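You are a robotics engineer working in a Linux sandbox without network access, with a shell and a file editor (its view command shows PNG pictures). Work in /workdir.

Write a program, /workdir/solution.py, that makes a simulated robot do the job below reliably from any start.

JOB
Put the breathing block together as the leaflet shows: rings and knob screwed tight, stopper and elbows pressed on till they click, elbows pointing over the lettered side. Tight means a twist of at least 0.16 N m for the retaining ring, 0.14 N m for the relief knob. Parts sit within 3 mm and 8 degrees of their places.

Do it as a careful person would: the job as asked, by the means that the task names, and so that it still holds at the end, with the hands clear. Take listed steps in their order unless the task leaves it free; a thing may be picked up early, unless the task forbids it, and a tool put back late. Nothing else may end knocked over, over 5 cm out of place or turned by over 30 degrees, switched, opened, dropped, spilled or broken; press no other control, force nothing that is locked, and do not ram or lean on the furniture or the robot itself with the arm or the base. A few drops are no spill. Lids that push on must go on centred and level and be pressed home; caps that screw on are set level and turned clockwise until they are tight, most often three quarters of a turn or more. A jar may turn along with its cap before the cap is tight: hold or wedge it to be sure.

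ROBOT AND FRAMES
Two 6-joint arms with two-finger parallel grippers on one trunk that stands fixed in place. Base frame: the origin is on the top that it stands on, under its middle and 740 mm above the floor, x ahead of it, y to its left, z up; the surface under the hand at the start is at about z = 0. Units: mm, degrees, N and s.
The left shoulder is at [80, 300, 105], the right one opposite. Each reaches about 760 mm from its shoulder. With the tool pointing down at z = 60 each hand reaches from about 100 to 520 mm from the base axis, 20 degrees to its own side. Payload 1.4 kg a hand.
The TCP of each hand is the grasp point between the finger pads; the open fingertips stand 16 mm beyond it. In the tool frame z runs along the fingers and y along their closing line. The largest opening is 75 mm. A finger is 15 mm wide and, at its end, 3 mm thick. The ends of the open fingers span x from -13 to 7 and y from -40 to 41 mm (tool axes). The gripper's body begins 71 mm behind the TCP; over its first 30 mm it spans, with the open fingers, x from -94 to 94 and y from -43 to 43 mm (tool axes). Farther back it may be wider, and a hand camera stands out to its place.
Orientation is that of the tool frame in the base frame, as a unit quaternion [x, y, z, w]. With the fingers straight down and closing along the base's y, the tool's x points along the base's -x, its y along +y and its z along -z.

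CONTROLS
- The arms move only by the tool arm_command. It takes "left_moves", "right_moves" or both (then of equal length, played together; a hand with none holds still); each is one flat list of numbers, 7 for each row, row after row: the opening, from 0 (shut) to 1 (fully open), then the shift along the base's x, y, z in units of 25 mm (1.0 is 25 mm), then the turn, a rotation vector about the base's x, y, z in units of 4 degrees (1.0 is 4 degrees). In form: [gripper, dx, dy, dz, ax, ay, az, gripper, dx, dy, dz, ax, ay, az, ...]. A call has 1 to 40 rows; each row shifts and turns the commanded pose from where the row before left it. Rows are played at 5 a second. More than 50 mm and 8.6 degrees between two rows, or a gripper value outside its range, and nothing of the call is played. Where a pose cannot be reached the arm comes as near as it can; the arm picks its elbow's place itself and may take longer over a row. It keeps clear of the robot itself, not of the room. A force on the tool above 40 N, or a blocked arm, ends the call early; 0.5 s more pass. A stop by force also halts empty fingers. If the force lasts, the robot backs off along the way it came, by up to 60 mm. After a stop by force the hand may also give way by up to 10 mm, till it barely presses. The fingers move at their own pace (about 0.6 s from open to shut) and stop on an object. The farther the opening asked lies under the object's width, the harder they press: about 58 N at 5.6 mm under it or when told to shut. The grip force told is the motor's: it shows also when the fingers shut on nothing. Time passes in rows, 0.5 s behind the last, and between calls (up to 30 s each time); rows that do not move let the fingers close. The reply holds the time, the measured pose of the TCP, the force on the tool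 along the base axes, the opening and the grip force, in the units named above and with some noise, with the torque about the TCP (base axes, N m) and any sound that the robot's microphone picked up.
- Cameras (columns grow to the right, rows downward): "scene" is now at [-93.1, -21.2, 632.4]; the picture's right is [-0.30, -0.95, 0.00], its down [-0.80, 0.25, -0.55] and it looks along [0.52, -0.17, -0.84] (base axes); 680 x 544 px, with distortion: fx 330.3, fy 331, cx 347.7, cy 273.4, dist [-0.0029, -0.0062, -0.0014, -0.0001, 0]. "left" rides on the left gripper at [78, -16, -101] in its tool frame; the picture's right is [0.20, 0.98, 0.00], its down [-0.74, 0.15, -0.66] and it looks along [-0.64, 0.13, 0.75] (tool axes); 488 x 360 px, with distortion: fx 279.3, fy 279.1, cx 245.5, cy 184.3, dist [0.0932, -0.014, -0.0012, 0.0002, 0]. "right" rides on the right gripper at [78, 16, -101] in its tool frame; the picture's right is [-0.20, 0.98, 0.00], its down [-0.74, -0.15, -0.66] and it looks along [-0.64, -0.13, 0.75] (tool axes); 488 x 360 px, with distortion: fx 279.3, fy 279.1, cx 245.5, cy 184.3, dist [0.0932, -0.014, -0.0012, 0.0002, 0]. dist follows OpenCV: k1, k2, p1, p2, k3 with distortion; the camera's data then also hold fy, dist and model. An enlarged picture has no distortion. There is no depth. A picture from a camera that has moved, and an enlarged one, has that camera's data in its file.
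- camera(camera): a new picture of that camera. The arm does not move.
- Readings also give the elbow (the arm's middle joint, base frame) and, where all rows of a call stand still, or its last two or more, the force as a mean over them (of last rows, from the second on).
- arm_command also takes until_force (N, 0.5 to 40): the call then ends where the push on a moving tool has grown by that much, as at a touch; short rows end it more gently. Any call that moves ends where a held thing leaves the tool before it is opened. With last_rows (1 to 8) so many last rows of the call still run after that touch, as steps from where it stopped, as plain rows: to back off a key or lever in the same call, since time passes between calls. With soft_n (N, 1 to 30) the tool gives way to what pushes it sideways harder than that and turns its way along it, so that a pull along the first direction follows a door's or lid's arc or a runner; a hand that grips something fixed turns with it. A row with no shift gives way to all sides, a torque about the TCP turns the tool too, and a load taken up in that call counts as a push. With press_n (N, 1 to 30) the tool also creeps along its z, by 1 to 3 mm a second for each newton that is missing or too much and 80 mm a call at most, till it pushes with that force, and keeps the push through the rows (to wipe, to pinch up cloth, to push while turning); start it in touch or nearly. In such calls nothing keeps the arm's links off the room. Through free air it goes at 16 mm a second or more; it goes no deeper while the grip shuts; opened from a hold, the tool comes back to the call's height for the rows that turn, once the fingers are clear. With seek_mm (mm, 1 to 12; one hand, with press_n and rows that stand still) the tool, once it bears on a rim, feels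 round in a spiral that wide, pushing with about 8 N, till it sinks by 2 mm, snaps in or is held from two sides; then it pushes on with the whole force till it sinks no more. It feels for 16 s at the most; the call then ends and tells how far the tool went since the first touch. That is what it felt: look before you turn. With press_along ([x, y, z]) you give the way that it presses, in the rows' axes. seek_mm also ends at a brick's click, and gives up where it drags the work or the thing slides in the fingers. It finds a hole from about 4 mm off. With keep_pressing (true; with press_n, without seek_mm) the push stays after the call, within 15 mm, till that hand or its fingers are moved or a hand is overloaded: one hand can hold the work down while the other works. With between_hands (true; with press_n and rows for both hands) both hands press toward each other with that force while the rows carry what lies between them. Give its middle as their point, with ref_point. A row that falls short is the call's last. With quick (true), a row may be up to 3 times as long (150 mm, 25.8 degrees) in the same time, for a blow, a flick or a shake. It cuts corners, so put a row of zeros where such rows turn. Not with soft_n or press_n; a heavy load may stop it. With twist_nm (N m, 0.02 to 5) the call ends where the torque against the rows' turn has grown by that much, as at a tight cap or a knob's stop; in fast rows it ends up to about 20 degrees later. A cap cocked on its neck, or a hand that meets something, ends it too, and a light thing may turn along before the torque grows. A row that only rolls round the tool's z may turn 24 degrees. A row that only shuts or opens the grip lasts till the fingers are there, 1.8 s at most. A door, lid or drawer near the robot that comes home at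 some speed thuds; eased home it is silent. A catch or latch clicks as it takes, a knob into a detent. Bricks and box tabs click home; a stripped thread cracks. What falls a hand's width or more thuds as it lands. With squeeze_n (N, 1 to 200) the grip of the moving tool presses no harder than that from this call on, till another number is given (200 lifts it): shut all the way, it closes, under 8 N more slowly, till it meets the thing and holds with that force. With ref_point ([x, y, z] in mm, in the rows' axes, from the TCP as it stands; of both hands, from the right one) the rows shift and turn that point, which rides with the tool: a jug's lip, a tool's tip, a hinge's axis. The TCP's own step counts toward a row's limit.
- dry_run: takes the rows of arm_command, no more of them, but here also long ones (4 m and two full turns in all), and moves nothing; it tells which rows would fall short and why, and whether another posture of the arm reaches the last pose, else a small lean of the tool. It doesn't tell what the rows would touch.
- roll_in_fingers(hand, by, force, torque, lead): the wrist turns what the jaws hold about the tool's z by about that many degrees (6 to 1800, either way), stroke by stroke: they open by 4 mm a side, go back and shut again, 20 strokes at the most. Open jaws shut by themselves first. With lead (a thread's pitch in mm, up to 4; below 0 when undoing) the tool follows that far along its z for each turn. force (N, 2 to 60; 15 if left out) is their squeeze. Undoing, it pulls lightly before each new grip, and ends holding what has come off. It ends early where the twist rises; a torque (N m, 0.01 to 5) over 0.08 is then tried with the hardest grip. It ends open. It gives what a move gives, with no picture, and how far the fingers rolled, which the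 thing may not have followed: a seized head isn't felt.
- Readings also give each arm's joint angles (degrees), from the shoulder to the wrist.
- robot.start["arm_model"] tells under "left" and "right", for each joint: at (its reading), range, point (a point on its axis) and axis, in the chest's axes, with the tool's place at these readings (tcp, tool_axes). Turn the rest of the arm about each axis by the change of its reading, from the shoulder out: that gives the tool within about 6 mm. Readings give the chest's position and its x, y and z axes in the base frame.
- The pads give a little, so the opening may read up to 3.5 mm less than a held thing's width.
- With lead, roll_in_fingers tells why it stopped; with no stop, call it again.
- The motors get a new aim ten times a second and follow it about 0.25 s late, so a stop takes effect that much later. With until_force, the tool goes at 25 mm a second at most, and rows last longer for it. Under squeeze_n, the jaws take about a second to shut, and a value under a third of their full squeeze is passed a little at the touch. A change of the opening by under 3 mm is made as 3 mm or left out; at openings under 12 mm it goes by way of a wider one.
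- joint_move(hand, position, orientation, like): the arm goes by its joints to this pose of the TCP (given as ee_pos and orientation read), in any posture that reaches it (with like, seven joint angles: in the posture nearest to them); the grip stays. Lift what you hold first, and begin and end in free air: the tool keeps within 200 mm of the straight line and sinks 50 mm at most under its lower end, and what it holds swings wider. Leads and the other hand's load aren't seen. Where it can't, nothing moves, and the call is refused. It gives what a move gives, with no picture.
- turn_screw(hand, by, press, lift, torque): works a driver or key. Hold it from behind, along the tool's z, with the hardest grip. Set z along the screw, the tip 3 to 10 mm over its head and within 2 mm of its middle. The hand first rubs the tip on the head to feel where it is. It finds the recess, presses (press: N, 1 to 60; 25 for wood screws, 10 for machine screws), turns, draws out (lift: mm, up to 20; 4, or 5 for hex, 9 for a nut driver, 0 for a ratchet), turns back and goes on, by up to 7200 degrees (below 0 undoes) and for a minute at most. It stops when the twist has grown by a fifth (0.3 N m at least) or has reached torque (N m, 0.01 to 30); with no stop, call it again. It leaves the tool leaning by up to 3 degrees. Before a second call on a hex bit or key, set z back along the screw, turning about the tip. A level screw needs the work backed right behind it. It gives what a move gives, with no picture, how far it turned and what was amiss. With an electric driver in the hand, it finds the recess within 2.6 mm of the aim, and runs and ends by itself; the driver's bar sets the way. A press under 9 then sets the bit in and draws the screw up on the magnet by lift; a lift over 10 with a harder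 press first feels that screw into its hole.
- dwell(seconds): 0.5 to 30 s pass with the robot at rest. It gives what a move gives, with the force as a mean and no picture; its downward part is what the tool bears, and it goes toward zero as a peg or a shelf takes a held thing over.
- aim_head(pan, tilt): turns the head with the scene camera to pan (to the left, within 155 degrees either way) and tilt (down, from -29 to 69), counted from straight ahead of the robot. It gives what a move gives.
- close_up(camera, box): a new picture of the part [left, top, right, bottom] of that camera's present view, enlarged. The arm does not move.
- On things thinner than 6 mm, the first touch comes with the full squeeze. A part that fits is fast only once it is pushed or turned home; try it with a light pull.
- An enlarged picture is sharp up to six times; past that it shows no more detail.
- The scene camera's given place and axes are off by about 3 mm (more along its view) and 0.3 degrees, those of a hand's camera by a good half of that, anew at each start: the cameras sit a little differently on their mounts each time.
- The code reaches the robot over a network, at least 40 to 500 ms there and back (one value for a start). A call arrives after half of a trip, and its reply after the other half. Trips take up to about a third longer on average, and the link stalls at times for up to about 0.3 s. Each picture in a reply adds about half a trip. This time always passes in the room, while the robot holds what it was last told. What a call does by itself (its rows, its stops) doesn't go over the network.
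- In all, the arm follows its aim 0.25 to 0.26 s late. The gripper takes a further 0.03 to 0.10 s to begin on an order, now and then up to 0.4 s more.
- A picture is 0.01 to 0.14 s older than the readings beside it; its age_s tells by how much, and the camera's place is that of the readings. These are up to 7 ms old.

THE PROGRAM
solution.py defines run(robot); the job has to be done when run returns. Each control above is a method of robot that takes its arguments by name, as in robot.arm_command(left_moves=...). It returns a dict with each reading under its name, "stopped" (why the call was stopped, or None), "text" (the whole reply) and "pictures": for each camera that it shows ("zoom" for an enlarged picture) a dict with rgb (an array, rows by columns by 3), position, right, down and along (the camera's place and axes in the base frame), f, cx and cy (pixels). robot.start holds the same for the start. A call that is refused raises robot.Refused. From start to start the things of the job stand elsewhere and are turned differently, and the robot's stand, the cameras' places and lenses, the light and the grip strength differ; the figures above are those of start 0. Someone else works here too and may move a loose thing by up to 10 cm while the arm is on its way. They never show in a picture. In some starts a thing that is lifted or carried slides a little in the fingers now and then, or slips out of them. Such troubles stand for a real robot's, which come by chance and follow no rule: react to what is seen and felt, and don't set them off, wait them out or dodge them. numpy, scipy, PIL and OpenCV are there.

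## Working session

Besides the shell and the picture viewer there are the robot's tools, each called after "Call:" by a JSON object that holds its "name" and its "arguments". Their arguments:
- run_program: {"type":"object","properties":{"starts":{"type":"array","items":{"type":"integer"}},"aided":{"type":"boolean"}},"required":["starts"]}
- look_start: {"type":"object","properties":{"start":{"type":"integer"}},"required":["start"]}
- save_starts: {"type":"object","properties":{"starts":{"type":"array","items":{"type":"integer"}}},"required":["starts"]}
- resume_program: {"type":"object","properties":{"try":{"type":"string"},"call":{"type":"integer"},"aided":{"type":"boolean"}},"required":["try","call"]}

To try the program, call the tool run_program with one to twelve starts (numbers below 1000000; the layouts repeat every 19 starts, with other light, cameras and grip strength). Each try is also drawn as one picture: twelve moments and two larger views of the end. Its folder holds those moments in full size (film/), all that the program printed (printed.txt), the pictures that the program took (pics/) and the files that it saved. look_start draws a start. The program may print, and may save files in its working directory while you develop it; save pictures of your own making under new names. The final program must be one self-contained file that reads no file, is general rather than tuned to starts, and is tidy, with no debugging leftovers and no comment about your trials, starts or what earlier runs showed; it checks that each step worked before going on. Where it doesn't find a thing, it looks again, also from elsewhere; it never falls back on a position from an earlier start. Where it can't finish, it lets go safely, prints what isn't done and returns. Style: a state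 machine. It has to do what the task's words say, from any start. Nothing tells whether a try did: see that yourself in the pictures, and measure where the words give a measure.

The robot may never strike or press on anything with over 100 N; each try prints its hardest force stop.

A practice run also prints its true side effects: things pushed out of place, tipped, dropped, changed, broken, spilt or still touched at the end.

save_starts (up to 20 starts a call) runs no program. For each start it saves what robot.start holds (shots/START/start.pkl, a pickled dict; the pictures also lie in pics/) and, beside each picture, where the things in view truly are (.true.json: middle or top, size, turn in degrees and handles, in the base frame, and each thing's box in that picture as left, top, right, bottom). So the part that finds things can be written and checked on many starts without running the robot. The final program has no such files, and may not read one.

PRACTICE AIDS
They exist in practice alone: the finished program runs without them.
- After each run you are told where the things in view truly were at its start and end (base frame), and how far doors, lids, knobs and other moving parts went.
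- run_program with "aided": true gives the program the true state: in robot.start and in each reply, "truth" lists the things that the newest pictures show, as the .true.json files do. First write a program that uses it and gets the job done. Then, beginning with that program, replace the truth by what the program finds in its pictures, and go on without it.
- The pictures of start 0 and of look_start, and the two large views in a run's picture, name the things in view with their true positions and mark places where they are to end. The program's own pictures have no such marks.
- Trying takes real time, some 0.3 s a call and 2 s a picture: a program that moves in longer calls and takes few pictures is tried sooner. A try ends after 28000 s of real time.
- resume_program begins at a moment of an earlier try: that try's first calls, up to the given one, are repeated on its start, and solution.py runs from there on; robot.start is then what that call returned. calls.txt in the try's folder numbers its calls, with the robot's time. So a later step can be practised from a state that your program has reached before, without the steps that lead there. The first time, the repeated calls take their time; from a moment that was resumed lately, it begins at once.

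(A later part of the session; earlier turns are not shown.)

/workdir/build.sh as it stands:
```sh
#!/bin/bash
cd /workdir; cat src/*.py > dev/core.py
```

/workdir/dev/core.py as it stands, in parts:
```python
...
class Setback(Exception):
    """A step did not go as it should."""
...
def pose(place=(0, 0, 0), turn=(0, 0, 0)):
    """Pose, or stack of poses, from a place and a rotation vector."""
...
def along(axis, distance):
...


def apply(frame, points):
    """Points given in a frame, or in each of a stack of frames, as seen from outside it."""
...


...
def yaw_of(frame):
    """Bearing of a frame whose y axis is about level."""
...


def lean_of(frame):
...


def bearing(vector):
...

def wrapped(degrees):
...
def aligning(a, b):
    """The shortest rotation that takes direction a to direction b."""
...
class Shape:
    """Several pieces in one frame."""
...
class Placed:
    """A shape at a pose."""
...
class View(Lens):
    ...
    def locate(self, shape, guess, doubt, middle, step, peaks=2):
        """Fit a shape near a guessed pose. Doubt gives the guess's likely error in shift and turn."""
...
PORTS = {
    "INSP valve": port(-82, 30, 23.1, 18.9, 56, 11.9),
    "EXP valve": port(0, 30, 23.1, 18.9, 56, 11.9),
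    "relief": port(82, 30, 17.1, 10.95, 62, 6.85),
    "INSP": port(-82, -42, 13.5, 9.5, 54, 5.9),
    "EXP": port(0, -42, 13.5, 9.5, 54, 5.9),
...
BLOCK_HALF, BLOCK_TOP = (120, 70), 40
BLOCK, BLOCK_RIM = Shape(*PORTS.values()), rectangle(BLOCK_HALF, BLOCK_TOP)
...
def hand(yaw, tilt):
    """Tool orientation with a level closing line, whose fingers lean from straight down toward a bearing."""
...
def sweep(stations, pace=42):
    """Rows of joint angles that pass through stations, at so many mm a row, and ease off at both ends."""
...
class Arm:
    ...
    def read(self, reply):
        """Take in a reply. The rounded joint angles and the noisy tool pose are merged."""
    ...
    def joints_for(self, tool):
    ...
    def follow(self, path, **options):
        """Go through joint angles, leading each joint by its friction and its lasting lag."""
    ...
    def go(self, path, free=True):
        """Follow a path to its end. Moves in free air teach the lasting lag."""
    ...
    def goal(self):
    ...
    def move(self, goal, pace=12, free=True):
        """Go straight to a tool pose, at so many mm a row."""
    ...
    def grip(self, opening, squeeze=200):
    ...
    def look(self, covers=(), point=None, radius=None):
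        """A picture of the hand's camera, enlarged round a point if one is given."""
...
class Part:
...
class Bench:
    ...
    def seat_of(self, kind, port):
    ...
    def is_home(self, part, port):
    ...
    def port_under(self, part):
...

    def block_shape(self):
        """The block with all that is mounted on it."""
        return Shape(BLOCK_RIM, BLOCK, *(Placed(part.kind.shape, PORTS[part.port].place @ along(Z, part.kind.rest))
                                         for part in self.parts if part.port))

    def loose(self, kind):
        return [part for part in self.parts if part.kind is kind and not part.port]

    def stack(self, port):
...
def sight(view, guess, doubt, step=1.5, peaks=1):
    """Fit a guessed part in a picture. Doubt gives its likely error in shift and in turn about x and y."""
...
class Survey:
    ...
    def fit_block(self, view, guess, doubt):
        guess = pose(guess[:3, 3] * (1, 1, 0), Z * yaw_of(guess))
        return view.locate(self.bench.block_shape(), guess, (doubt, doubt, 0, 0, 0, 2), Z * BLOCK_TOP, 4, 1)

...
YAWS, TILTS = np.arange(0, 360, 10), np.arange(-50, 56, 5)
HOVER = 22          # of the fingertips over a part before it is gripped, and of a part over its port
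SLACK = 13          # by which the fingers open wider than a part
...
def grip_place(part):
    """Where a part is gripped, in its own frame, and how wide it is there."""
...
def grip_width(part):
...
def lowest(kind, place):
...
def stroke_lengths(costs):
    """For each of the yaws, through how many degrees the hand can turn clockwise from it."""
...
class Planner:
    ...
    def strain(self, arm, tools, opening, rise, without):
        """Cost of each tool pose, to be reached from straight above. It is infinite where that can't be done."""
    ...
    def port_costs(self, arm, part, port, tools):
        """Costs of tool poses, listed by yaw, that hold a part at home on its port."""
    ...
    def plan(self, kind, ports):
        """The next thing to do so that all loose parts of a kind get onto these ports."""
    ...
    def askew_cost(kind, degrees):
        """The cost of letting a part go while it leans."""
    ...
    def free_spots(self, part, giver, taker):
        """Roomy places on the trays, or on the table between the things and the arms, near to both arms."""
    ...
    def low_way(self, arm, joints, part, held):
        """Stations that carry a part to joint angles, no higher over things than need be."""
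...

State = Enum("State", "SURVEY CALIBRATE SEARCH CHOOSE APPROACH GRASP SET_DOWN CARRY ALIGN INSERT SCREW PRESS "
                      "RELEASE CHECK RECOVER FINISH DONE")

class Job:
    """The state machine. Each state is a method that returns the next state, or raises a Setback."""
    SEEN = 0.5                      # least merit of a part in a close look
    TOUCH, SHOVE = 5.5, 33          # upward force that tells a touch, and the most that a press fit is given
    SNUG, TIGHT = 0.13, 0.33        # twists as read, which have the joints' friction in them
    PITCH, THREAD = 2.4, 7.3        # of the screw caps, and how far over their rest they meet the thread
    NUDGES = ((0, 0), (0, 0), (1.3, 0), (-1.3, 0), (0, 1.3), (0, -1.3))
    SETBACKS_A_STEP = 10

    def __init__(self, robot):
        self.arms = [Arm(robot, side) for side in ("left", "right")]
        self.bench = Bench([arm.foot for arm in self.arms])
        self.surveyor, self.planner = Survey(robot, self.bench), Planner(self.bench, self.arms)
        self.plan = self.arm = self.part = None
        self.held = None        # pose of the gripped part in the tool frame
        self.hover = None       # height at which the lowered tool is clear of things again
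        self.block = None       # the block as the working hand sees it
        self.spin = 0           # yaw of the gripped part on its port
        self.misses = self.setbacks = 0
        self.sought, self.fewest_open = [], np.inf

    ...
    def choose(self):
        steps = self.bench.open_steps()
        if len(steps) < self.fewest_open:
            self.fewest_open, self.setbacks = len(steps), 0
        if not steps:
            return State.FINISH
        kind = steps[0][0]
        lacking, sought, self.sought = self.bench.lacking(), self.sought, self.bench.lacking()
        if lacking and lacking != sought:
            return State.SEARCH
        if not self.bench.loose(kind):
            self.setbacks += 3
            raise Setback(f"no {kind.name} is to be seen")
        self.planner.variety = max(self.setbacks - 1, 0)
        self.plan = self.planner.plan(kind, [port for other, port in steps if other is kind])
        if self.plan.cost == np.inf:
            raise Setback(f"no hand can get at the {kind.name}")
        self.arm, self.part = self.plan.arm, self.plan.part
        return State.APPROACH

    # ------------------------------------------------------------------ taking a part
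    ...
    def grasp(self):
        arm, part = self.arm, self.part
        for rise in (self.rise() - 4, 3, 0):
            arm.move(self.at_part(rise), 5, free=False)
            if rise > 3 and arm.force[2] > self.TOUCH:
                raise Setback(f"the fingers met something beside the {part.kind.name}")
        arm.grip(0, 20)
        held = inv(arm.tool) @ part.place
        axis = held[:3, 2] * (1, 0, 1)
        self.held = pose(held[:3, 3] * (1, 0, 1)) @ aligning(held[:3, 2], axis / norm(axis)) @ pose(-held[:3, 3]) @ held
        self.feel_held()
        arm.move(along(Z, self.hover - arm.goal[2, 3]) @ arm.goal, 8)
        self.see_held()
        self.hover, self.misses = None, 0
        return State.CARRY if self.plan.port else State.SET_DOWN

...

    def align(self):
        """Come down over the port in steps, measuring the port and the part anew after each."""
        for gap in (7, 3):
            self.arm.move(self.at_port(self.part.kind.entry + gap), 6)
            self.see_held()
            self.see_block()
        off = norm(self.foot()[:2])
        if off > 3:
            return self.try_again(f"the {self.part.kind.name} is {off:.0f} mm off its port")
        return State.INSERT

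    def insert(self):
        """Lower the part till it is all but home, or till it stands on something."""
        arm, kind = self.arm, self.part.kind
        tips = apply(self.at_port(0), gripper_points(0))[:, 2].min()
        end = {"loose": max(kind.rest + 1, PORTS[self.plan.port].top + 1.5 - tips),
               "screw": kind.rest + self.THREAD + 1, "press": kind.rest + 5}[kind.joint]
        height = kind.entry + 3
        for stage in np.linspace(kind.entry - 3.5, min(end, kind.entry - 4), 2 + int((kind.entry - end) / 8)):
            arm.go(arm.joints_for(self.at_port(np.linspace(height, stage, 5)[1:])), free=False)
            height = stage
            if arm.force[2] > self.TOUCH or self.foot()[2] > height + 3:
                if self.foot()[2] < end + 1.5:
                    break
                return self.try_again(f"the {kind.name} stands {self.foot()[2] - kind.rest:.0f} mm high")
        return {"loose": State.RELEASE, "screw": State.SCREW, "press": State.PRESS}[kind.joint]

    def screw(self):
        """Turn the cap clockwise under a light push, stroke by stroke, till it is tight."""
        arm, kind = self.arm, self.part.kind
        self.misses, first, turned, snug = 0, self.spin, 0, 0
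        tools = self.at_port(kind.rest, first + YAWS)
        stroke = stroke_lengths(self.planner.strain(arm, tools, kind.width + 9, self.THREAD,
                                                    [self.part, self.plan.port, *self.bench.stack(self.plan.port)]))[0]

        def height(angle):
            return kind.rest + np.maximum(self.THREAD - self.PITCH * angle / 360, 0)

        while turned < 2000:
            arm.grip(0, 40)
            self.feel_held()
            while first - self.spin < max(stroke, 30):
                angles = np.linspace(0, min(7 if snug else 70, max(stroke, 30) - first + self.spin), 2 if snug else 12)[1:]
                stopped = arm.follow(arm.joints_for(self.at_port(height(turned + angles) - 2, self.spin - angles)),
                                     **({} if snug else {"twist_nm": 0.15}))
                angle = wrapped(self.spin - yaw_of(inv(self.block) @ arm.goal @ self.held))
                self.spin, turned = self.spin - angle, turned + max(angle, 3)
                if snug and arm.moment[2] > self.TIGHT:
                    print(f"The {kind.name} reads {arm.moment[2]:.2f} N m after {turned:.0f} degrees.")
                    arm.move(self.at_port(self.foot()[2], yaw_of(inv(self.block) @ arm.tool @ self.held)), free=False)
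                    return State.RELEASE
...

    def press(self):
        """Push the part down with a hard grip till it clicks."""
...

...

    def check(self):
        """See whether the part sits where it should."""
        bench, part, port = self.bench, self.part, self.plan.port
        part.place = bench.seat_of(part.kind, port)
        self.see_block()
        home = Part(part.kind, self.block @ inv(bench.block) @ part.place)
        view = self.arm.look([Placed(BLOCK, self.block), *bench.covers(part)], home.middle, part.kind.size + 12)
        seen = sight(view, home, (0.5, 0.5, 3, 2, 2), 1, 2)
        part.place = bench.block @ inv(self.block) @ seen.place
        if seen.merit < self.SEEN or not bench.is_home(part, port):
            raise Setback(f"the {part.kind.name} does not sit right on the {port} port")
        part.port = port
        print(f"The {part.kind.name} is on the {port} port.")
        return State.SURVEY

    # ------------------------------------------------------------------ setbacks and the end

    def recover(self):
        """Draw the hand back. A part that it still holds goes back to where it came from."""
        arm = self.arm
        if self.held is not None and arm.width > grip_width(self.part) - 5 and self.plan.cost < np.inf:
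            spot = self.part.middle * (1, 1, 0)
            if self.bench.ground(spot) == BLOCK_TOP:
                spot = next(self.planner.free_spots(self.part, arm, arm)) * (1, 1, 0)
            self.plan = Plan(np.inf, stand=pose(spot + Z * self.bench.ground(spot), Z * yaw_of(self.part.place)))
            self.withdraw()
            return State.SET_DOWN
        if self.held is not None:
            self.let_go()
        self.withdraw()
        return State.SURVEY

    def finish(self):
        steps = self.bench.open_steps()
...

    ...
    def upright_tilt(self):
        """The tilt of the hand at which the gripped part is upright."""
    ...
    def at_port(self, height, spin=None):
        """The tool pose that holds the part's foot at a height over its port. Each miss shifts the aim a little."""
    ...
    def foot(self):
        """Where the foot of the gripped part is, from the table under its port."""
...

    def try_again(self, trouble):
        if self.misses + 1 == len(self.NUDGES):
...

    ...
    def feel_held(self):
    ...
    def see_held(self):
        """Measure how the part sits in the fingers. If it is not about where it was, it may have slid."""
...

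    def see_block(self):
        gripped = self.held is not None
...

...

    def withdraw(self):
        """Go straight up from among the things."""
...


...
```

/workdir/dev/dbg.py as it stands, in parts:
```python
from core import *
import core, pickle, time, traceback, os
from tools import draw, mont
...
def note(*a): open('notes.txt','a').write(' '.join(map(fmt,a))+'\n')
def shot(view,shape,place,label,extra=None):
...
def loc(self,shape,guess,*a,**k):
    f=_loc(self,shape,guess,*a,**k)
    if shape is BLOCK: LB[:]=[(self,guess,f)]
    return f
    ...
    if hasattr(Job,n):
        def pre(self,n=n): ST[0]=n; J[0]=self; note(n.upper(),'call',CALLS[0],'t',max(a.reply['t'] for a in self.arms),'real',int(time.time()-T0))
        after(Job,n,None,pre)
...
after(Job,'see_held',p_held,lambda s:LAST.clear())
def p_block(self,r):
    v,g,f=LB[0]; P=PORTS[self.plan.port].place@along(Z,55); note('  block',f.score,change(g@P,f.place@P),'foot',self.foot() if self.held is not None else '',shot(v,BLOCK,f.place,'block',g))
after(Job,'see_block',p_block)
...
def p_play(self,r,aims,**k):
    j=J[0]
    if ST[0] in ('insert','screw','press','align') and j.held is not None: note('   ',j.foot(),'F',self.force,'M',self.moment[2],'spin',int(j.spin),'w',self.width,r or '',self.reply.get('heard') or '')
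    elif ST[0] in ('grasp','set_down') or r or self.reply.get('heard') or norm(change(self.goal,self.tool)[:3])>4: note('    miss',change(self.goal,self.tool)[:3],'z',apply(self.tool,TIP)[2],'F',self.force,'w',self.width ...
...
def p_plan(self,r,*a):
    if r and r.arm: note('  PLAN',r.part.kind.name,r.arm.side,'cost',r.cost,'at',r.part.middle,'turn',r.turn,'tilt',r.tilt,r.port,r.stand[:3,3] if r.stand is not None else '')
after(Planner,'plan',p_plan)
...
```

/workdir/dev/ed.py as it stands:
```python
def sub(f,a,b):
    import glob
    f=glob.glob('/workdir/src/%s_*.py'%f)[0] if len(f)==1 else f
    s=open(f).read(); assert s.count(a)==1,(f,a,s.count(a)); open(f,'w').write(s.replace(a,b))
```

View /workdir/tmp/m.png

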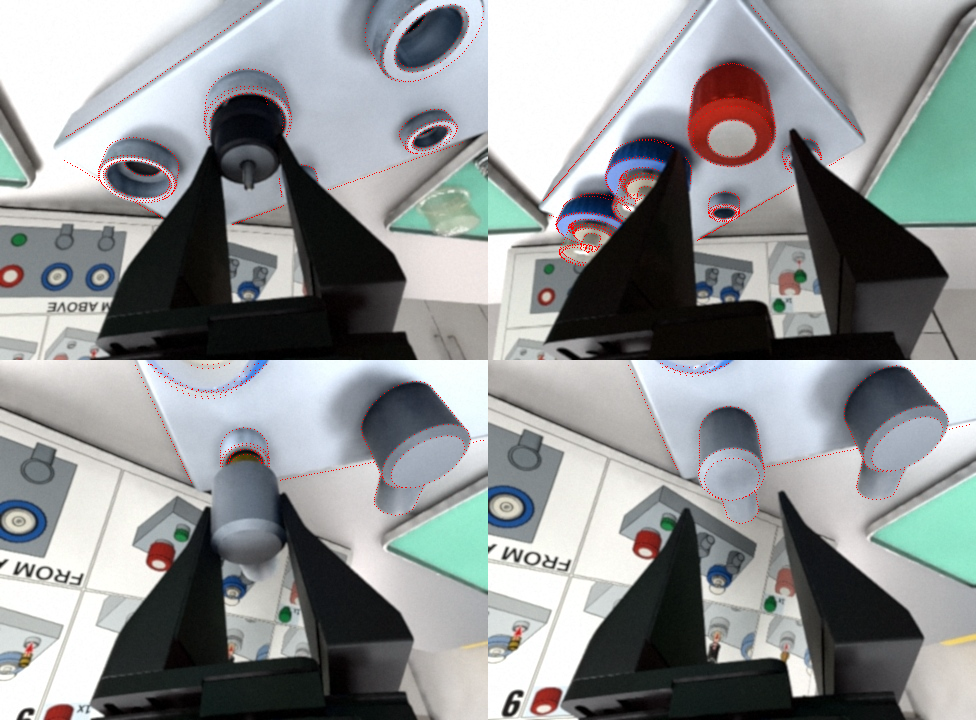

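```bash
cd /workdir && python3 - <<'E'
import sys; sys.path.insert(0,'dev')
from ed import sub
def between(f,a,b,new):
    import glob
    f=glob.glob('/workdir/src/%s_*.py'%f)[0]; s=open(f).read(); i=s.index(a); j=s.index(b,i); open(f,'w').write(s[:i]+new+s[j:])
open('dev/ed.py','a').write('''
def between(f,a,b,new):
    import glob
    f=glob.glob('/workdir/src/%s_*.py'%f)[0]; s=open(f).read(); assert s.count(a)==1,a; i=s.index(a); j=s.index(b,i); open(f,'w').write(s[:i]+new+s[j:])
''')
between('f','    def block_shape','    def loose','''    def block_shape(self):
        """The ports with all that is mounted on them."""
        return Shape(BLOCK, *(Placed(part.kind.shape, PORTS[part.port].place @ along(Z, part.kind.rest))
                              for part in self.parts if part.port))

''')
sub('g',"        return view.locate(self.bench.block_shape(), guess, (doubt, doubt, 0, 0, 0, 2), Z * BLOCK_TOP, 4, 1)",
"        shape = Shape(BLOCK_RIM, self.bench.block_shape())\n        return view.locate(shape, guess, (doubt, doubt, 0, 0, 0, 2), Z * BLOCK_TOP, 4, 1)")
sub('i','''APPROACH GRASP SET_DOWN CARRY ALIGN INSERT SCREW PRESS "
                      "RELEASE''','''APPROACH GRASP UNSCREW LIFT SET_DOWN CARRY ALIGN INSERT "
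                      "SCREW PRESS RELEASE''')
sub('i',"    SNUG, TIGHT = 0.13, 0.33        # twists as read, which have the joints' friction in them\n",
"    SNUG, TIGHT = 0.14, 0.32        # twists as read, which have the joints' friction in them\n")
sub('i',"PITCH, THREAD = 2.4, 7.3 ","PITCH, THREAD = 2.4, 7.2 ")
sub('i',"""        self.arm, self.part = self.plan.arm, self.plan.part
""","""        self.arm, self.part = self.plan.arm, self.plan.part
        self.part.place, self.block, self.misses = self.plan.place, self.bench.block, 0
""")
between('i',"        held = inv(arm.tool) @ part.place\n","    def align(self)",'''        held, pinch = inv(arm.tool) @ part.place, grip_place(part)[0]
        if part.lean and not part.kind.round:
            squared = aligning(held[:3, 1], held[:3, 1] * Y)
        else:
            squared = aligning(held[:3, 2], held[:3, 2] * (X + Z))
        self.held = pose(apply(held, pinch) * (X + Z)) @ squared @ pose(-apply(held, pinch)) @ held
        self.feel_held()
        return State.UNSCREW if part.kind.joint == "screw" and self.bench.port_under(part) else State.LIFT

    def unscrew(self):
        """Take off a cap that is not known to sit right: turn it back for as long as it resists a light pull."""
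        arm = self.arm
        self.plan.port, self.threaded = self.bench.port_under(self.part), True
        self.see_block()
        self.spin = yaw_of(inv(self.block) @ arm.tool @ self.held)
        last, first = self.stroke_ends()
        for _ in range(2 + int(1200 / (last - first))):
            height = self.foot()[2]
            arm.move(self.at_port(height + 9), 3, free=False)
            if arm.force[2] > -self.TOUCH and self.foot()[2] > height + 5:
                self.threaded = False
                return State.LIFT
            arm.move(self.at_port(height), 3, free=False)
            self.regrip(height, first)
            self.spin_to(last, height + 1, (last - first) / 360 * self.PITCH)
        raise Setback(f"the {self.part.kind.name} does not come off")

    def lift(self):
        self.arm.move(along(Z, self.hover - self.arm.goal[2, 3]) @ self.arm.goal, 8)
        self.see_held()
        return State.CARRY if self.plan.port else State.SET_DOWN

    def set_down(self):
        """Put the gripped part down on its planned spot, as nearly in the planned stance as the hand can."""
        arm, kind, stand = self.arm, self.part.kind, self.plan.stand
        floor = lowest(kind, stand.place)
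        tools = hand(YAWS[:, None] + 0 * TILTS, TILTS + (self.upright_tilt() + 2.5) % 5 - 2.5)
        places = tools @ self.held
        tools[..., :3, 3] = stand.middle - apply(places, kind.middle)
        tools[..., 2, 3] = [floor - lowest(kind, place) for place in places[0]]
        costs = self.planner.strain(arm, tools, arm.width + SLACK, self.rise() + HOVER, [self.part])
        askew = lean_of(inv(stand.place) @ places)
        costs += askew / 5 if stand.lean else self.planner.askew_cost(kind, askew)
        if not kind.round:
            costs += (wrapped(bearing(places[..., 1]) - bearing(stand.place[:, 1])) / 6) ** 2
        if costs.min() == np.inf:
            raise Setback(f"the {kind.name} can't be put down there")
        tool = tools[np.unravel_index(costs.argmin(), costs.shape)]
        self.bring(along(Z, 15) @ tool)
        self.hover = tool[2, 3] + self.rise() + HOVER
        self.see_held()
        tool = along(Z, floor - lowest(kind, tool @ self.held)) @ tool
        arm.move(along(Z, 7) @ tool)
        unloaded = arm.force[2]
        for rise in np.arange(5, -8, -1.5):
            arm.move(along(Z, rise) @ tool, free=False)
            if arm.force[2] > max(unloaded + 2.5, 3.5):
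                break
        place = tool @ self.held
        self.let_go()
        self.part.place, self.part.hidden = place, False
        self.setbacks += 0.5
        print(f"The {kind.name} is put down for a new grip.")
        return State.SURVEY

    # ------------------------------------------------------------------ mounting it

    def carry(self):
        kind, port = self.part.kind, self.plan.port
        spins = YAWS if kind.round else np.array([0, -2, 2])
        costs = self.planner.port_costs(self.arm, self.part, port, self.at_port(kind.rest, spins))
        if costs.min() == np.inf:
            raise Setback(f"the {kind.name} can't be mounted in this grip")
        self.spin = spins[np.argmin(costs + (0 if kind.round else abs(spins)))]
        tops = [part.kind.rest + part.kind.height for part in self.bench.stack(port)]
        self.bring(self.at_port(max([kind.entry + 5, *tops]) + 8))
        self.see_block()
        self.see_held()
        return State.ALIGN

''')
sub('i',"if self.foot()[2] < end + 1.5:","if self.foot()[2] < max(end + 1.5, kind.rest + 4.5):")
between('i',"    def screw(self)","    def press(self)",'''    def screw(self):
        """Turn the cap clockwise under a light push, stroke by stroke, and in small steps once it is snug."""
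        arm, kind = self.arm, self.part.kind
        self.misses, self.threaded = 0, True
        first, last = self.spin, self.stroke_ends()[1]
        turned, snug, twists = 0, 0, []
        arm.grip(0, 40)
        while turned < 2000:
            height = kind.rest + max(self.THREAD - self.PITCH * turned / 360, 0)
            if self.spin < last + 4:
                self.regrip(height, first)
            spin, angle = self.spin, 4 if snug else min(70, self.spin - last)
            stopped = self.spin_to(spin - angle, height - 2, -self.PITCH * angle / 360, None if snug else 0.15)
            turned += max(spin - self.spin, 3)
            twists += [arm.moment[2]] * (snug > 0 and arm.moment[2] > self.TIGHT)
            if sum(twists) > 2.5 * self.TIGHT:
                print(f"The {kind.name} reads {max(twists):.2f} N m after {turned:.0f} degrees.")
                return State.RELEASE
            snug = 6 if stopped or arm.moment[2] > self.SNUG else max(snug - 1, 0)
        raise Setback(f"the {kind.name} does not get tight")

''')
between('i',"    def check(self)","    def finish(self)",'''    def check(self):
        """See whether the part sits where it should. One that is fast and can't be seen well counts as home."""
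        bench, part, port = self.bench, self.part, self.plan.port
        part.place = bench.seat_of(part.kind, port)
        self.see_block(needed=False)
        home = Part(part.kind, self.block @ inv(bench.block) @ part.place)
        view = self.arm.look([Placed(bench.block_shape(), self.block)], home.middle, part.kind.size + 12)
        seen = sight(view, home, (0.5, 0.5, 3, 2, 2), 1, 2)
        part.place = bench.block @ inv(self.block) @ seen.place
        if not (bench.is_home(part, port) if seen.merit > self.SEEN else part.kind.joint != "loose"):
            raise Setback(f"the {part.kind.name} does not sit right on the {port} port")
        part.port = port
        print(f"The {part.kind.name} is on the {port} port.")
        return State.SURVEY

    # ------------------------------------------------------------------ setbacks and the end

    def recover(self):
        """Draw the hand back. A loose part that it still holds is put down on a free spot first."""
        arm, part = self.arm, self.part
        if self.held is not None and arm.width > 3 and not self.threaded:
            self.withdraw()
            self.plan.port, self.misses, self.fumbles = None, 0, self.fumbles + 1
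            for spot in islice(self.planner.free_spots(part, arm, arm), self.fumbles - 1, None):
                self.plan.stand = Part(part.kind, pose(spot, Z * yaw_of(part.place)))
                return State.SET_DOWN
        if self.held is not None:
            self.let_go()
        self.withdraw()
        return State.SURVEY

''')
sub('i',"        self.misses = self.setbacks = 0\n","        self.threaded = False   # whether the gripped cap may be on its thread\n        self.misses = self.fumbles = self.setbacks = 0\n")
between('i',"    def see_block(self)","    def withdraw",'''    def see_block(self, needed=True):
        """Measure where the block is from the hand, by its ports and what is mounted on them."""
        bench = self.bench
        place = self.part.place if self.held is None else self.arm.tool @ self.held
        middle = apply(PORTS[self.plan.port].place, Z * 55)
        view = self.arm.look([Placed(self.part.kind.shape, place)])
        fit = view.locate(bench.block_shape(), self.block, (2, 2, 0.7, 0.3, 0.3, 0.5), middle, 2.5)
        if fit.score > 0.18:
            self.block = fit.place
        elif needed:
            raise Setback("the block is not where it was")

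    def let_go(self):
        self.arm.grip(max(self.arm.width, grip_width(self.part)) + 9)
        self.held, self.threaded, self.fumbles = None, False, 0
        self.withdraw()

''')
sub('i','''    def try_again(self''','''    def bring(self, tool):
        """Carry the gripped part, low and slowly, till the tool is at a pose."""
        arm, self.hover = self.arm, None
        arm.go(sweep(self.planner.low_way(arm, arm.joints_for(tool), self.part, self.held), 22))
        self.hover = tool[2, 3]

    def stroke_ends(self):
        """The spins between which the hand can turn the cap on its port, the anticlockwise end first."""
        kind, port = self.part.kind, self.plan.port
        costs = self.planner.strain(self.arm, self.at_port(kind.rest, self.spin + YAWS), kind.width + 9, self.THREAD,
                                    [self.part, port, *self.bench.stack(port)])
        return self.spin + stroke_lengths(costs[::-1])[-1], self.spin - max(stroke_lengths(costs)[0], 20)

    def spin_to(self, spin, height, climb=0, twist=None):
        """Turn the hand about the port's axis. Tell whether a growing twist has stopped it."""
        shares = np.linspace(0, 1, 2 + int(abs(spin - self.spin) / 6.5))[1:]
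        path = self.arm.joints_for(self.at_port(height + climb * shares, self.spin + (spin - self.spin) * shares))
        stopped = self.arm.follow(path, **({"twist_nm": twist} if twist else {}))
        if stopped and "torque" not in stopped:
            raise Setback(stopped)
        self.spin = spin + wrapped(yaw_of(inv(self.block) @ self.arm.goal @ self.held) - spin)
        return bool(stopped)

    def regrip(self, height, spin):
        self.arm.grip(self.part.kind.width + 10)
        self.spin_to(spin, height)
        self.arm.grip(0, 40)
        self.feel_held()

    def try_again(self''')
sub('dev/dbg.py',"r.stand[:3,3] if r.stand is not None else ''","'lean',r.part.lean,*((r.stand.middle,r.stand.lean) if r.stand is not None else ())")
sub('dev/dbg.py',"    if shape is BLOCK: LB[:]=[(self,guess,f)]","    if getattr(shape,'pieces',[0])[0] is BLOCK: LB[:]=[(self,guess,f,shape)]")
sub('dev/dbg.py',"def p_block(self,r):\n    v,g,f=LB[0]","def p_block(self,r,**k):\n    v,g,f,sh=LB[0]")
sub('dev/dbg.py',"shot(v,BLOCK,f.place,'block',g)","shot(v,sh,f.place,'block',(g,sh))")
sub('dev/dbg.py',"('insert','screw','press','align')","('insert','screw','press','align','unscrew')")
sub('dev/dbg.py',"    j=J[0]\n","    j=J[0]\n    if 'short' in self.reply['text'] or 'reach' in self.reply['text']: note('>> TEXT',self.reply['text'][:300].replace('\\n','|'))\n")
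E
./build.sh; python3 -m pyflakes dev/core.py 2>/dev/null; cat > dev/summ.py <<'E'
import sys,re,glob
for d in sorted(glob.glob('/workdir/runs/%s*/notes.txt'%sys.argv[1])):
    L=open(d).read().split('\n'); o=[]; st=''; last=''
    for l in L:
        w=l.split()
        if not w: continue
        if l[0]!=' ' and len(w)>2 and w[1]=='call': st=w[0]; call=w[2]; last=l
        if w[0]=='PLAN': o.append('%s%s%s%s:%.0f'%(w[2][:4],'~' if 'None' in l else '>',w[3][0].upper(),l.split('tilt ')[1].split()[0],float(w[5])))
        elif w[0]=='>>':
            if 'N m after' in l: o.append('(%s,%s)'%(w[-6],w[-2]))
            elif ' is on the ' in l or 'put down for' in l: pass
            else: o.append('\n   !%s %s\n  '%(call,l[3:150]))
        elif w[0] in('part','held','block','check') and '#' in w[-1]:
            m=max(map(float,re.findall(r'-?\d+\.\d+',l.split('[')[0]))); v=list(map(float,l.split('[')[1].split(']')[0].split()))
            lim={'part':.6,'held':.55,'block':.26,'check':.6}[w[0]]; big=max(map(abs,v))>{'part':9,'held':4,'block':3.5,'check':2.2}[w[0]]
            if m<lim or big: o.append('[%s %.2f %s%s]'%(w[0],m,w[-1],' d%.0f'%max(map(abs,v)) if big else ''))
        elif 'Traceback' in l or 'Error' in l: o.append('\n'+l)
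        if 'thud' in l or 'crack' in l: o.append('THUD' if 'thud' in l else 'CRACK')
    print(d.split('/')[-2],last,'\n  ',' '.join(o))
E
python3 -c "
import sys; sys.path.insert(0,'/workdir/dev')
import dbg"; ls runs/016_start13 | head; free -m
```

```text
calls.txt
film
film.png
log.pkl
notes.txt
pics
printed.txt
solution.py
views.pkl
               total        used        free      shared  buff/cache   available
Mem:            3984         350        3537          13         319        3633
Swap:              0           0           0
```

```bash
cd /workdir && python3 - <<'E'
import sys; sys.path.insert(0,'dev')
from ed import sub
sub('dev/dbg.py',"'real',int(time.time()-T0))","'real',int(time.time()-T0),'cpu',int(time.process_time()),'mb',resource.getrusage(0).ru_maxrss//1024)")
sub('dev/dbg.py',"traceback, os","traceback, os, resource")
E
```

```text
(no output)
```

Call:
{"name": "run_program", "arguments": {"starts": [13,3,10,0,15,4]}}

```text
start 13: the program crashed; ended at 822 s after 387 calls; force stops 0; side effects: block ring right is still touched; picture: runs/019_start13/film.png
truly, at the start (base frame, mm): breathing block middle [302.0, 4.0, 31.0], turned 132.0 degrees; valve seat middle [325.0, 194.0, 29.0], turned -71.0 degrees; valve disc middle [524.0, 344.0, 14.0], turned -141.0 degrees; valve dome middle [406.0, 165.0, 27.0], turned -85.0 degrees; flow sensor middle [368.0, 373.0, 22.0], turned -108.0 degrees; valve seat middle [212.0, -314.0, 29.0], turned 172.0 degrees; valve disc middle [251.0, -200.0, 14.0], turned -169.0 degrees; valve dome middle [308.0, -206.0, 27.0], turned -103.0 degrees; flow sensor middle [433.0, -325.0, 8.0], turned -102.0 degrees; relief poppet middle [579.0, 250.0, 8.0], turned -118.0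 degrees; relief spring middle [474.0, 288.0, 23.0], turned -77.0 degrees; retaining ring middle [430.0, 355.0, 16.0], turned 78.0 degrees; hose elbow middle [346.0, 284.0, 27.0], turned 57.0 degrees; retaining ring middle [291.0, -300.0, 16.0], turned -16.0 degrees; hose elbow middle [319.0, -389.0, 27.0], turned -94.0 degrees; relief knob middle [395.0, -217.0, 24.0], turned -143.0 degrees
truly, at the end (base frame, mm): breathing block middle [302.0, 4.0, 31.0], turned 132.0 degrees; valve seat middle [280.0, -16.0, 61.0], turned -98.0 degrees; valve disc middle [281.0, -16.0, 72.0], turned 105.0 degrees; valve dome middle [280.0, -15.0, 69.0], turned -114.0 degrees; flow sensor middle [368.0, 373.0, 22.0], turned -108.0 degrees; valve seat middle [335.0, -77.0, 61.0], turned -96.0 degrees; valve disc middle [334.0, -77.0, 72.0], turned -116.0 degrees; valve dome middle [335.0, -77.0, 69.0], turned -61.0 degrees; flow sensor middle [433.0, -325.0, 8.0], turned -102.0 degrees; relief poppet middle [579.0, 250.0, 8.0], turned -118.0 degrees; relief spring middle [474.0, 288.0, 23.0], turned -77.0 degrees; retaining ring middle [430.0, 355.0, 16.0], turned 78.0 degrees; hose elbow middle [346.0, 284.0, 27.0], turned 57.0 degrees; retaining ring middle [335.0, -77.0, 55.0], turned 116.0 degrees; hose elbow middle [319.0, -389.0, 27.0], turned -94.0 degrees; relief knob middle [395.0, -217.0, 24.0], turned -143.0 degrees
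APPROACH: the valve disc is not where it was
APPROACH: the valve dome is not where it was
APPROACH: the valve dome is not where it was
APPROACH: the valve dome is not where it was
APPROACH: the valve dome is not where it was
Lifting to try again: the valve dome stands 14 mm high.
Traceback (most recent call last):
  File "/workdir/dev/dbg.py", line 78, in run
    try: core.run(Count(robot))
         ~~~~~~~~^^^^^^^^^^^^^^
  File "/workdir/dev/core.py", line 1754, in run
    Job(robot).run()
    ~~~~~~~~~~~~~~^^
  File "/workdir/dev/core.py", line 1357, in run
    state = getattr(self, state.name.lower())()
  File "/workdir/dev/dbg.py", line 32, in g
    try: r=f(self,*a,**k); return r
           ~^^^^^^^^^^^^^
  File "/workdir/dev/core.py", line 1572, in screw
    twists += [arm.moment[2]] * (snug > 0 and arm.moment[2] > self.TIGHT)
              ~~~~~~~~~~~~~~~~^~~~~~~~~~~~~~~~~~~~~~~~~~~~~~~~~~~~~~~~~~~
TypeError: can't multiply sequence by non-int of type 'numpy.bool'

start 3: the program ran to its end; ended at 298 s after 174 calls; force stops 0; side effects: none; picture: runs/019_start3/film.png
truly, at the start (base frame, mm): breathing block middle [404.0, -125.0, 31.0], turned -153.0 degrees; valve seat middle [191.0, 2.0, 29.0], turned -57.0 degrees; valve disc middle [295.0, 167.0, 14.0], turned 68.0 degrees; valve dome middle [281.0, 28.0, 27.0], turned -38.0 degrees; flow sensor middle [212.0, 231.0, 22.0], turned 118.0 degrees; valve seat middle [488.0, -360.0, 29.0], turned -56.0 degrees; valve disc middle [683.0, -332.0, 14.0], turned -3.0 degrees; valve dome middle [551.0, -317.0, 27.0], turned -56.0 degrees; flow sensor middle [553.0, -437.0, 22.0], turned 116.0 degrees; relief poppet middle [233.0, 189.0, 24.0], turned 67.0 degrees; relief spring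 middle [266.0, 127.0, 23.0], turned 84.0 degrees; retaining ring middle [195.0, 102.0, 16.0], turned -142.0 degrees; hose elbow middle [146.0, 190.0, 27.0], turned -143.0 degrees; retaining ring middle [615.0, -377.0, 16.0], turned -135.0 degrees; hose elbow middle [634.0, -481.0, 27.0], turned 65.0 degrees; relief knob middle [609.0, -285.0, 24.0], turned 8.0 degrees
truly, at the end (base frame, mm): breathing block middle [404.0, -125.0, 31.0], turned -153.0 degrees; valve seat middle [418.0, -153.0, 61.0], turned -100.0 degrees; valve disc middle [418.0, -153.0, 72.0], turned 65.0 degrees; valve dome middle [281.0, 28.0, 27.0], turned -38.0 degrees; flow sensor middle [212.0, 231.0, 22.0], turned 118.0 degrees; valve seat middle [491.0, -115.0, 61.0], turned -39.0 degrees; valve disc middle [175.0, -137.0, 6.0], turned 88.0 degrees; valve dome middle [551.0, -317.0, 27.0], turned -56.0 degrees; flow sensor middle [553.0, -437.0, 22.0], turned 116.0 degrees; relief poppet middle [233.0, 189.0, 24.0], turned 67.0 degrees; relief spring middle [266.0, 127.0, 23.0], turned 84.0 degrees; retaining ring middle [195.0, 102.0, 16.0], turned -142.0 degrees; hose elbow middle [146.0, 190.0, 27.0], turned -143.0 degrees; retaining ring middle [615.0, -377.0, 16.0], turned -135.0 degrees; hose elbow middle [634.0, -481.0, 27.0], turned 65.0 degrees; relief knob middle [609.0, -285.0, 24.0], turned 8.0 degrees
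GRASP: the fingers are 24 mm apart, which does not fit the valve disc
SET_DOWN: the fingers are 24 mm apart, which does not fit the valve disc
SET_DOWN: the fingers are 24 mm apart, which does not fit the valve disc
SET_DOWN: the fingers are 24 mm apart, which does not fit the valve disc
SET_DOWN: the fingers are 24 mm apart, which does not fit the valve disc
CHOOSE: no hand can get at the valve disc
CHOOSE: no hand can get at the valve disc
CHOOSE: no hand can get at the valve disc
CHOOSE: no hand can get at the valve disc
CHOOSE: no hand can get at the valve disc
CHOOSE: no hand can get at the valve disc
Not done: the valve disc on the INSP valve port.
Not done: the valve dome on the INSP valve port.
Not done: the valve dome on the EXP valve port.
Not done: the retaining ring on the INSP valve port.
Not done: the retaining ring on the EXP valve port.
Not done: the relief poppet on the relief port.
Not done: the relief spring on the relief port.
Not done: the relief knob on the relief port.
Not done: the flow sensor on the INSP port.
Not done: the flow sensor on the EXP port.
Not done: the hose elbow on the INSP port.
Not done: the hose elbow on the EXP port.
Not done: the port stopper on the oxygen port.

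start 10: the program crashed; ended at 552 s after 291 calls; force stops 0; side effects: block ring right is still touched; picture: runs/019_start10/film.png
truly, at the start (base frame, mm): breathing block middle [316.0, -133.0, 31.0], turned -91.0 degrees; valve seat middle [451.0, 177.0, 29.0], turned -64.0 degrees; valve disc middle [302.0, 203.0, 14.0], turned -112.0 degrees; valve dome middle [332.0, 77.0, 27.0], turned -31.0 degrees; flow sensor middle [322.0, 255.0, 22.0], turned -22.0 degrees; valve seat middle [377.0, -461.0, 29.0], turned 109.0 degrees; valve disc middle [222.0, -448.0, 14.0], turned 59.0 degrees; valve dome middle [379.0, -536.0, 27.0], turned 156.0 degrees; flow sensor middle [427.0, -456.0, 14.0], turned 86.0 degrees; relief poppet middle [414.0, 107.0, 24.0], turned 82.0 degrees; relief spring middle [404.0, 263.0, 23.0], turned -88.0 degrees; retaining ring middle [377.0, 179.0, 16.0], turned -112.0 degrees; hose elbow middle [483.0, 258.0, 27.0], turned 145.0 degrees; retaining ring middle [299.0, -445.0, 16.0], turned -97.0 degrees; hose elbow middle [275.0, -534.0, 27.0], turned 56.0 degrees; relief knob middle [384.0, -377.0, 24.0], turned -97.0 degrees
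truly, at the end (base frame, mm): breathing block middle [317.0, -133.0, 31.0], turned -91.0 degrees; valve seat middle [347.0, -52.0, 61.0], turned -95.0 degrees; valve disc middle [347.0, -51.0, 72.0], turned -131.0 degrees; valve dome middle [347.0, -51.0, 69.0], turned -29.0 degrees; flow sensor middle [322.0, 255.0, 22.0], turned -22.0 degrees; valve seat middle [346.0, -134.0, 61.0], turned 148.0 degrees; valve disc middle [346.0, -135.0, 72.0], turned 129.0 degrees; valve dome middle [347.0, -134.0, 69.0], turned -135.0 degrees; flow sensor middle [427.0, -456.0, 14.0], turned 86.0 degrees; relief poppet middle [414.0, 107.0, 24.0], turned 82.0 degrees; relief spring middle [404.0, 263.0, 23.0], turned -88.0 degrees; retaining ring middle [377.0, 179.0, 16.0], turned -112.0 degrees; hose elbow middle [483.0, 258.0, 27.0], turned 145.0 degrees; retaining ring middle [347.0, -134.0, 55.0], turned 66.0 degrees; hose elbow middle [275.0, -534.0, 27.0], turned 56.0 degrees; relief knob middle [384.0, -377.0, 24.0], turned -97.0 degrees
Lifting to try again: the valve seat stands 16 mm high.
Traceback (most recent call last):
  File "/workdir/dev/dbg.py", line 78, in run
    try: core.run(Count(robot))
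         ~~~~~~~~^^^^^^^^^^^^^^
  File "/workdir/dev/core.py", line 1754, in run
    Job(robot).run()
    ~~~~~~~~~~~~~~^^
  File "/workdir/dev/core.py", line 1357, in run
    state = getattr(self, state.name.lower())()
  File "/workdir/dev/dbg.py", line 32, in g
    try: r=f(self,*a,**k); return r
           ~^^^^^^^^^^^^^
  File "/workdir/dev/core.py", line 1572, in screw
    twists += [arm.moment[2]] * (snug > 0 and arm.moment[2] > self.TIGHT)
              ~~~~~~~~~~~~~~~~^~~~~~~~~~~~~~~~~~~~~~~~~~~~~~~~~~~~~~~~~~~
TypeError: can't multiply sequence by non-int of type 'numpy.bool'

start 0: the program crashed; ended at 724 s after 332 calls; force stops 0; side effects: block ring right is still touched; picture: runs/019_start0/film.png
truly, at the start (base frame, mm): breathing block middle [303.0, -230.0, 31.0], turned -180.0 degrees; valve seat middle [411.0, -41.0, 29.0], turned -40.0 degrees; valve disc middle [357.0, 151.0, 14.0], turned 49.0 degrees; valve dome middle [337.0, -43.0, 27.0], turned -77.0 degrees; flow sensor middle [364.0, 98.0, 22.0], turned -33.0 degrees; valve seat middle [360.0, -423.0, 29.0], turned -172.0 degrees; valve disc middle [498.0, -481.0, 14.0], turned -149.0 degrees; valve dome middle [424.0, -426.0, 27.0], turned -89.0 degrees; flow sensor middle [371.0, -599.0, 22.0], turned 115.0 degrees; relief poppet middle [451.0, 105.0, 16.0], turned 177.0 degrees; relief spring middle [247.0, 112.0, 23.0], turned -146.0 degrees; retaining ring middle [319.0, 40.0, 16.0], turned -77.0 degrees; hose elbow middle [302.0, 115.0, 27.0], turned -77.0 degrees; retaining ring middle [375.0, -506.0, 16.0], turned -2.0 degrees; hose elbow middle [429.0, -580.0, 27.0], turned 121.0 degrees; relief knob middle [513.0, -418.0, 24.0], turned -24.0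 degrees
truly, at the end (base frame, mm): breathing block middle [303.0, -230.0, 31.0], turned -180.0 degrees; valve seat middle [385.0, -260.0, 61.0], turned -80.0 degrees; valve disc middle [302.0, -260.0, 72.0], turned -91.0 degrees; valve dome middle [385.0, -261.0, 69.0], turned -127.0 degrees; flow sensor middle [364.0, 98.0, 22.0], turned -33.0 degrees; valve seat middle [302.0, -260.0, 61.0], turned -152.0 degrees; valve disc middle [385.0, -260.0, 72.0], turned -121.0 degrees; valve dome middle [302.0, -260.0, 68.0], turned -59.0 degrees; flow sensor middle [371.0, -599.0, 22.0], turned 115.0 degrees; relief poppet middle [451.0, 105.0, 16.0], turned 177.0 degrees; relief spring middle [247.0, 112.0, 23.0], turned -146.0 degrees; retaining ring middle [319.0, 40.0, 16.0], turned -77.0 degrees; hose elbow middle [302.0, 115.0, 27.0], turned -77.0 degrees; retaining ring middle [303.0, -260.0, 55.0], turned 99.0 degrees; hose elbow middle [429.0, -580.0, 27.0], turned 121.0 degrees; relief knob middle [513.0, -418.0, 24.0], turned -24.0 degrees
APPROACH: the valve disc is not where it was
APPROACH: the valve disc is not where it was
GRASP: the fingers are 24 mm apart, which does not fit the valve disc
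SET_DOWN: the fingers are 24 mm apart, which does not fit the valve disc
SET_DOWN: the fingers are 24 mm apart, which does not fit the valve disc
SET_DOWN: the fingers are 24 mm apart, which does not fit the valve disc
SET_DOWN: the fingers are 24 mm apart, which does not fit the valve disc
Traceback (most recent call last):
  File "/workdir/dev/dbg.py", line 78, in run
    try: core.run(Count(robot))
         ~~~~~~~~^^^^^^^^^^^^^^
  File "/workdir/dev/core.py", line 1754, in run
    Job(robot).run()
    ~~~~~~~~~~~~~~^^
  File "/workdir/dev/core.py", line 1357, in run
    state = getattr(self, state.name.lower())()
  File "/workdir/dev/dbg.py", line 32, in g
    try: r=f(self,*a,**k); return r
           ~^^^^^^^^^^^^^
  File "/workdir/dev/core.py", line 1572, in screw
    twists += [arm.moment[2]] * (snug > 0 and arm.moment[2] > self.TIGHT)
              ~~~~~~~~~~~~~~~~^~~~~~~~~~~~~~~~~~~~~~~~~~~~~~~~~~~~~~~~~~~
TypeError: can't multiply sequence by non-int of type 'numpy.bool'

start 15: the program crashed; ended at 554 s after 280 calls; force stops 0; side effects: block ring right is still touched; picture: runs/019_start15/film.png
truly, at the start (base frame, mm): breathing block middle [287.0, -311.0, 31.0], turned 163.0 degrees; valve seat middle [236.0, -102.0, 29.0], turned -106.0 degrees; valve disc middle [321.0, -136.0, 14.0], turned -8.0 degrees; valve dome middle [407.0, -102.0, 27.0], turned -122.0 degrees; flow sensor middle [280.0, 20.0, 22.0], turned 44.0 degrees; valve seat middle [137.0, -515.0, 29.0], turned -109.0 degrees; valve disc middle [148.0, -672.0, 14.0], turned -34.0 degrees; valve dome middle [209.0, -540.0, 27.0], turned -109.0 degrees; flow sensor middle [282.0, -606.0, 22.0], turned 32.0 degrees; relief poppet middle [434.0, -1.0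, 24.0], turned -118.0 degrees; relief spring middle [441.0, 43.0, 23.0], turned -162.0 degrees; retaining ring middle [334.0, -41.0, 16.0], turned -106.0 degrees; hose elbow middle [360.0, 51.0, 27.0], turned -78.0 degrees; retaining ring middle [138.0, -600.0, 16.0], turned 155.0 degrees; hose elbow middle [237.0, -711.0, 27.0], turned -51.0 degrees; relief knob middle [270.0, -548.0, 24.0], turned 172.0 degrees
truly, at the end (base frame, mm): breathing block middle [287.0, -311.0, 31.0], turned 163.0 degrees; valve seat middle [356.0, -364.0, 61.0], turned -143.0 degrees; valve disc middle [278.0, -339.0, 72.0], turned -74.0 degrees; valve dome middle [279.0, -339.0, 69.0], turned -158.0 degrees; flow sensor middle [280.0, 20.0, 22.0], turned 44.0 degrees; valve seat middle [278.0, -340.0, 61.0], turned -96.0 degrees; valve disc middle [355.0, -364.0, 72.0], turned 26.0 degrees; valve dome middle [356.0, -365.0, 69.0], turned -107.0 degrees; flow sensor middle [282.0, -606.0, 22.0], turned 32.0 degrees; relief poppet middle [434.0, -1.0, 24.0], turned -118.0 degrees; relief spring middle [441.0, 43.0, 23.0], turned -162.0 degrees; retaining ring middle [334.0, -41.0, 16.0], turned -106.0 degrees; hose elbow middle [360.0, 51.0, 27.0], turned -78.0 degrees; retaining ring middle [278.0, -340.0, 55.0], turned -39.0 degrees; hose elbow middle [237.0, -711.0, 27.0], turned -51.0 degrees; relief knob middle [270.0, -548.0, 24.0], turned 172.0 degrees
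Traceback (most recent call last):
  File "/workdir/dev/dbg.py", line 78, in run
    try: core.run(Count(robot))
         ~~~~~~~~^^^^^^^^^^^^^^
  File "/workdir/dev/core.py", line 1754, in run
    Job(robot).run()
    ~~~~~~~~~~~~~~^^
  File "/workdir/dev/core.py", line 1357, in run
    state = getattr(self, state.name.lower())()
  File "/workdir/dev/dbg.py", line 32, in g
    try: r=f(self,*a,**k); return r
           ~^^^^^^^^^^^^^
  File "/workdir/dev/core.py", line 1572, in screw
    twists += [arm.moment[2]] * (snug > 0 and arm.moment[2] > self.TIGHT)
              ~~~~~~~~~~~~~~~~^~~~~~~~~~~~~~~~~~~~~~~~~~~~~~~~~~~~~~~~~~~
TypeError: can't multiply sequence by non-int of type 'numpy.bool'

start 4: the program crashed; ended at 507 s after 291 calls; force stops 0; side effects: block ring right is still touched; picture: runs/019_start4/film.png
truly, at the start (base frame, mm): breathing block middle [314.0, -6.0, 31.0], turned -6.0 degrees; valve seat middle [279.0, 212.0, 29.0], turned -92.0 degrees; valve disc middle [453.0, 282.0, 14.0], turned 74.0 degrees; valve dome middle [295.0, 398.0, 27.0], turned 120.0 degrees; flow sensor middle [330.0, 123.0, 8.0], turned -12.0 degrees; valve seat middle [269.0, -248.0, 29.0], turned -91.0 degrees; valve disc middle [286.0, -340.0, 14.0], turned -68.0 degrees; valve dome middle [350.0, -222.0, 27.0], turned -113.0 degrees; flow sensor middle [287.0, -385.0, 22.0], turned -92.0 degrees; relief poppet middle [406.0, 200.0, 24.0], turned -91.0 degrees; relief spring middle [443.0, 326.0, 23.0], turned -29.0 degrees; retaining ring middle [360.0, 271.0, 16.0], turned 103.0 degrees; hose elbow middle [435.0, 388.0, 27.0], turned 113.0 degrees; retaining ring middle [345.0, -335.0, 16.0], turned -91.0 degrees; hose elbow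 middle [332.0, -442.0, 27.0], turned -38.0 degrees; relief knob middle [436.0, -250.0, 24.0], turned -128.0 degrees
truly, at the end (base frame, mm): breathing block middle [314.0, -6.0, 31.0], turned -6.0 degrees; valve seat middle [317.0, 24.0, 61.0], turned -99.0 degrees; valve disc middle [318.0, 24.0, 72.0], turned 25.0 degrees; valve dome middle [317.0, 24.0, 69.0], turned 63.0 degrees; flow sensor middle [330.0, 123.0, 8.0], turned -12.0 degrees; valve seat middle [236.0, 32.0, 61.0], turned -37.0 degrees; valve disc middle [236.0, 32.0, 72.0], turned -2.0 degrees; valve dome middle [235.0, 32.0, 69.0], turned -60.0 degrees; relief spring middle [374.0, 357.0, 23.0], turned -34.0 degrees; retaining ring middle [360.0, 271.0, 16.0], turned 103.0 degrees; hose elbow middle [435.0, 388.0, 27.0], turned 113.0 degrees; retaining ring middle [235.0, 33.0, 55.0], turned 89.0 degrees; hose elbow middle [332.0, -442.0, 27.0], turned -38.0 degrees; relief knob middle [436.0, -250.0, 24.0], turned -128.0 degrees; port stopper middle [452.0, -293.0, 19.0], turned -109.0 degrees; block valve tray middle [358.0, 290.0, 7.0], turned -92.0 degrees
Lifting to try again: the valve dome stands 14 mm high.
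Traceback (most recent call last):
  File "/workdir/dev/dbg.py", line 78, in run
    try: core.run(Count(robot))
         ~~~~~~~~^^^^^^^^^^^^^^
  File "/workdir/dev/core.py", line 1754, in run
    Job(robot).run()
    ~~~~~~~~~~~~~~^^
  File "/workdir/dev/core.py", line 1357, in run
    state = getattr(self, state.name.lower())()
  File "/workdir/dev/dbg.py", line 32, in g
    try: r=f(self,*a,**k); return r
           ~^^^^^^^^^^^^^
  File "/workdir/dev/core.py", line 1572, in screw
    twists += [arm.moment[2]] * (snug > 0 and arm.moment[2] > self.TIGHT)
              ~~~~~~~~~~~~~~~~^~~~~~~~~~~~~~~~~~~~~~~~~~~~~~~~~~~~~~~~~~~
TypeError: can't multiply sequence by non-int of type 'numpy.bool'
```

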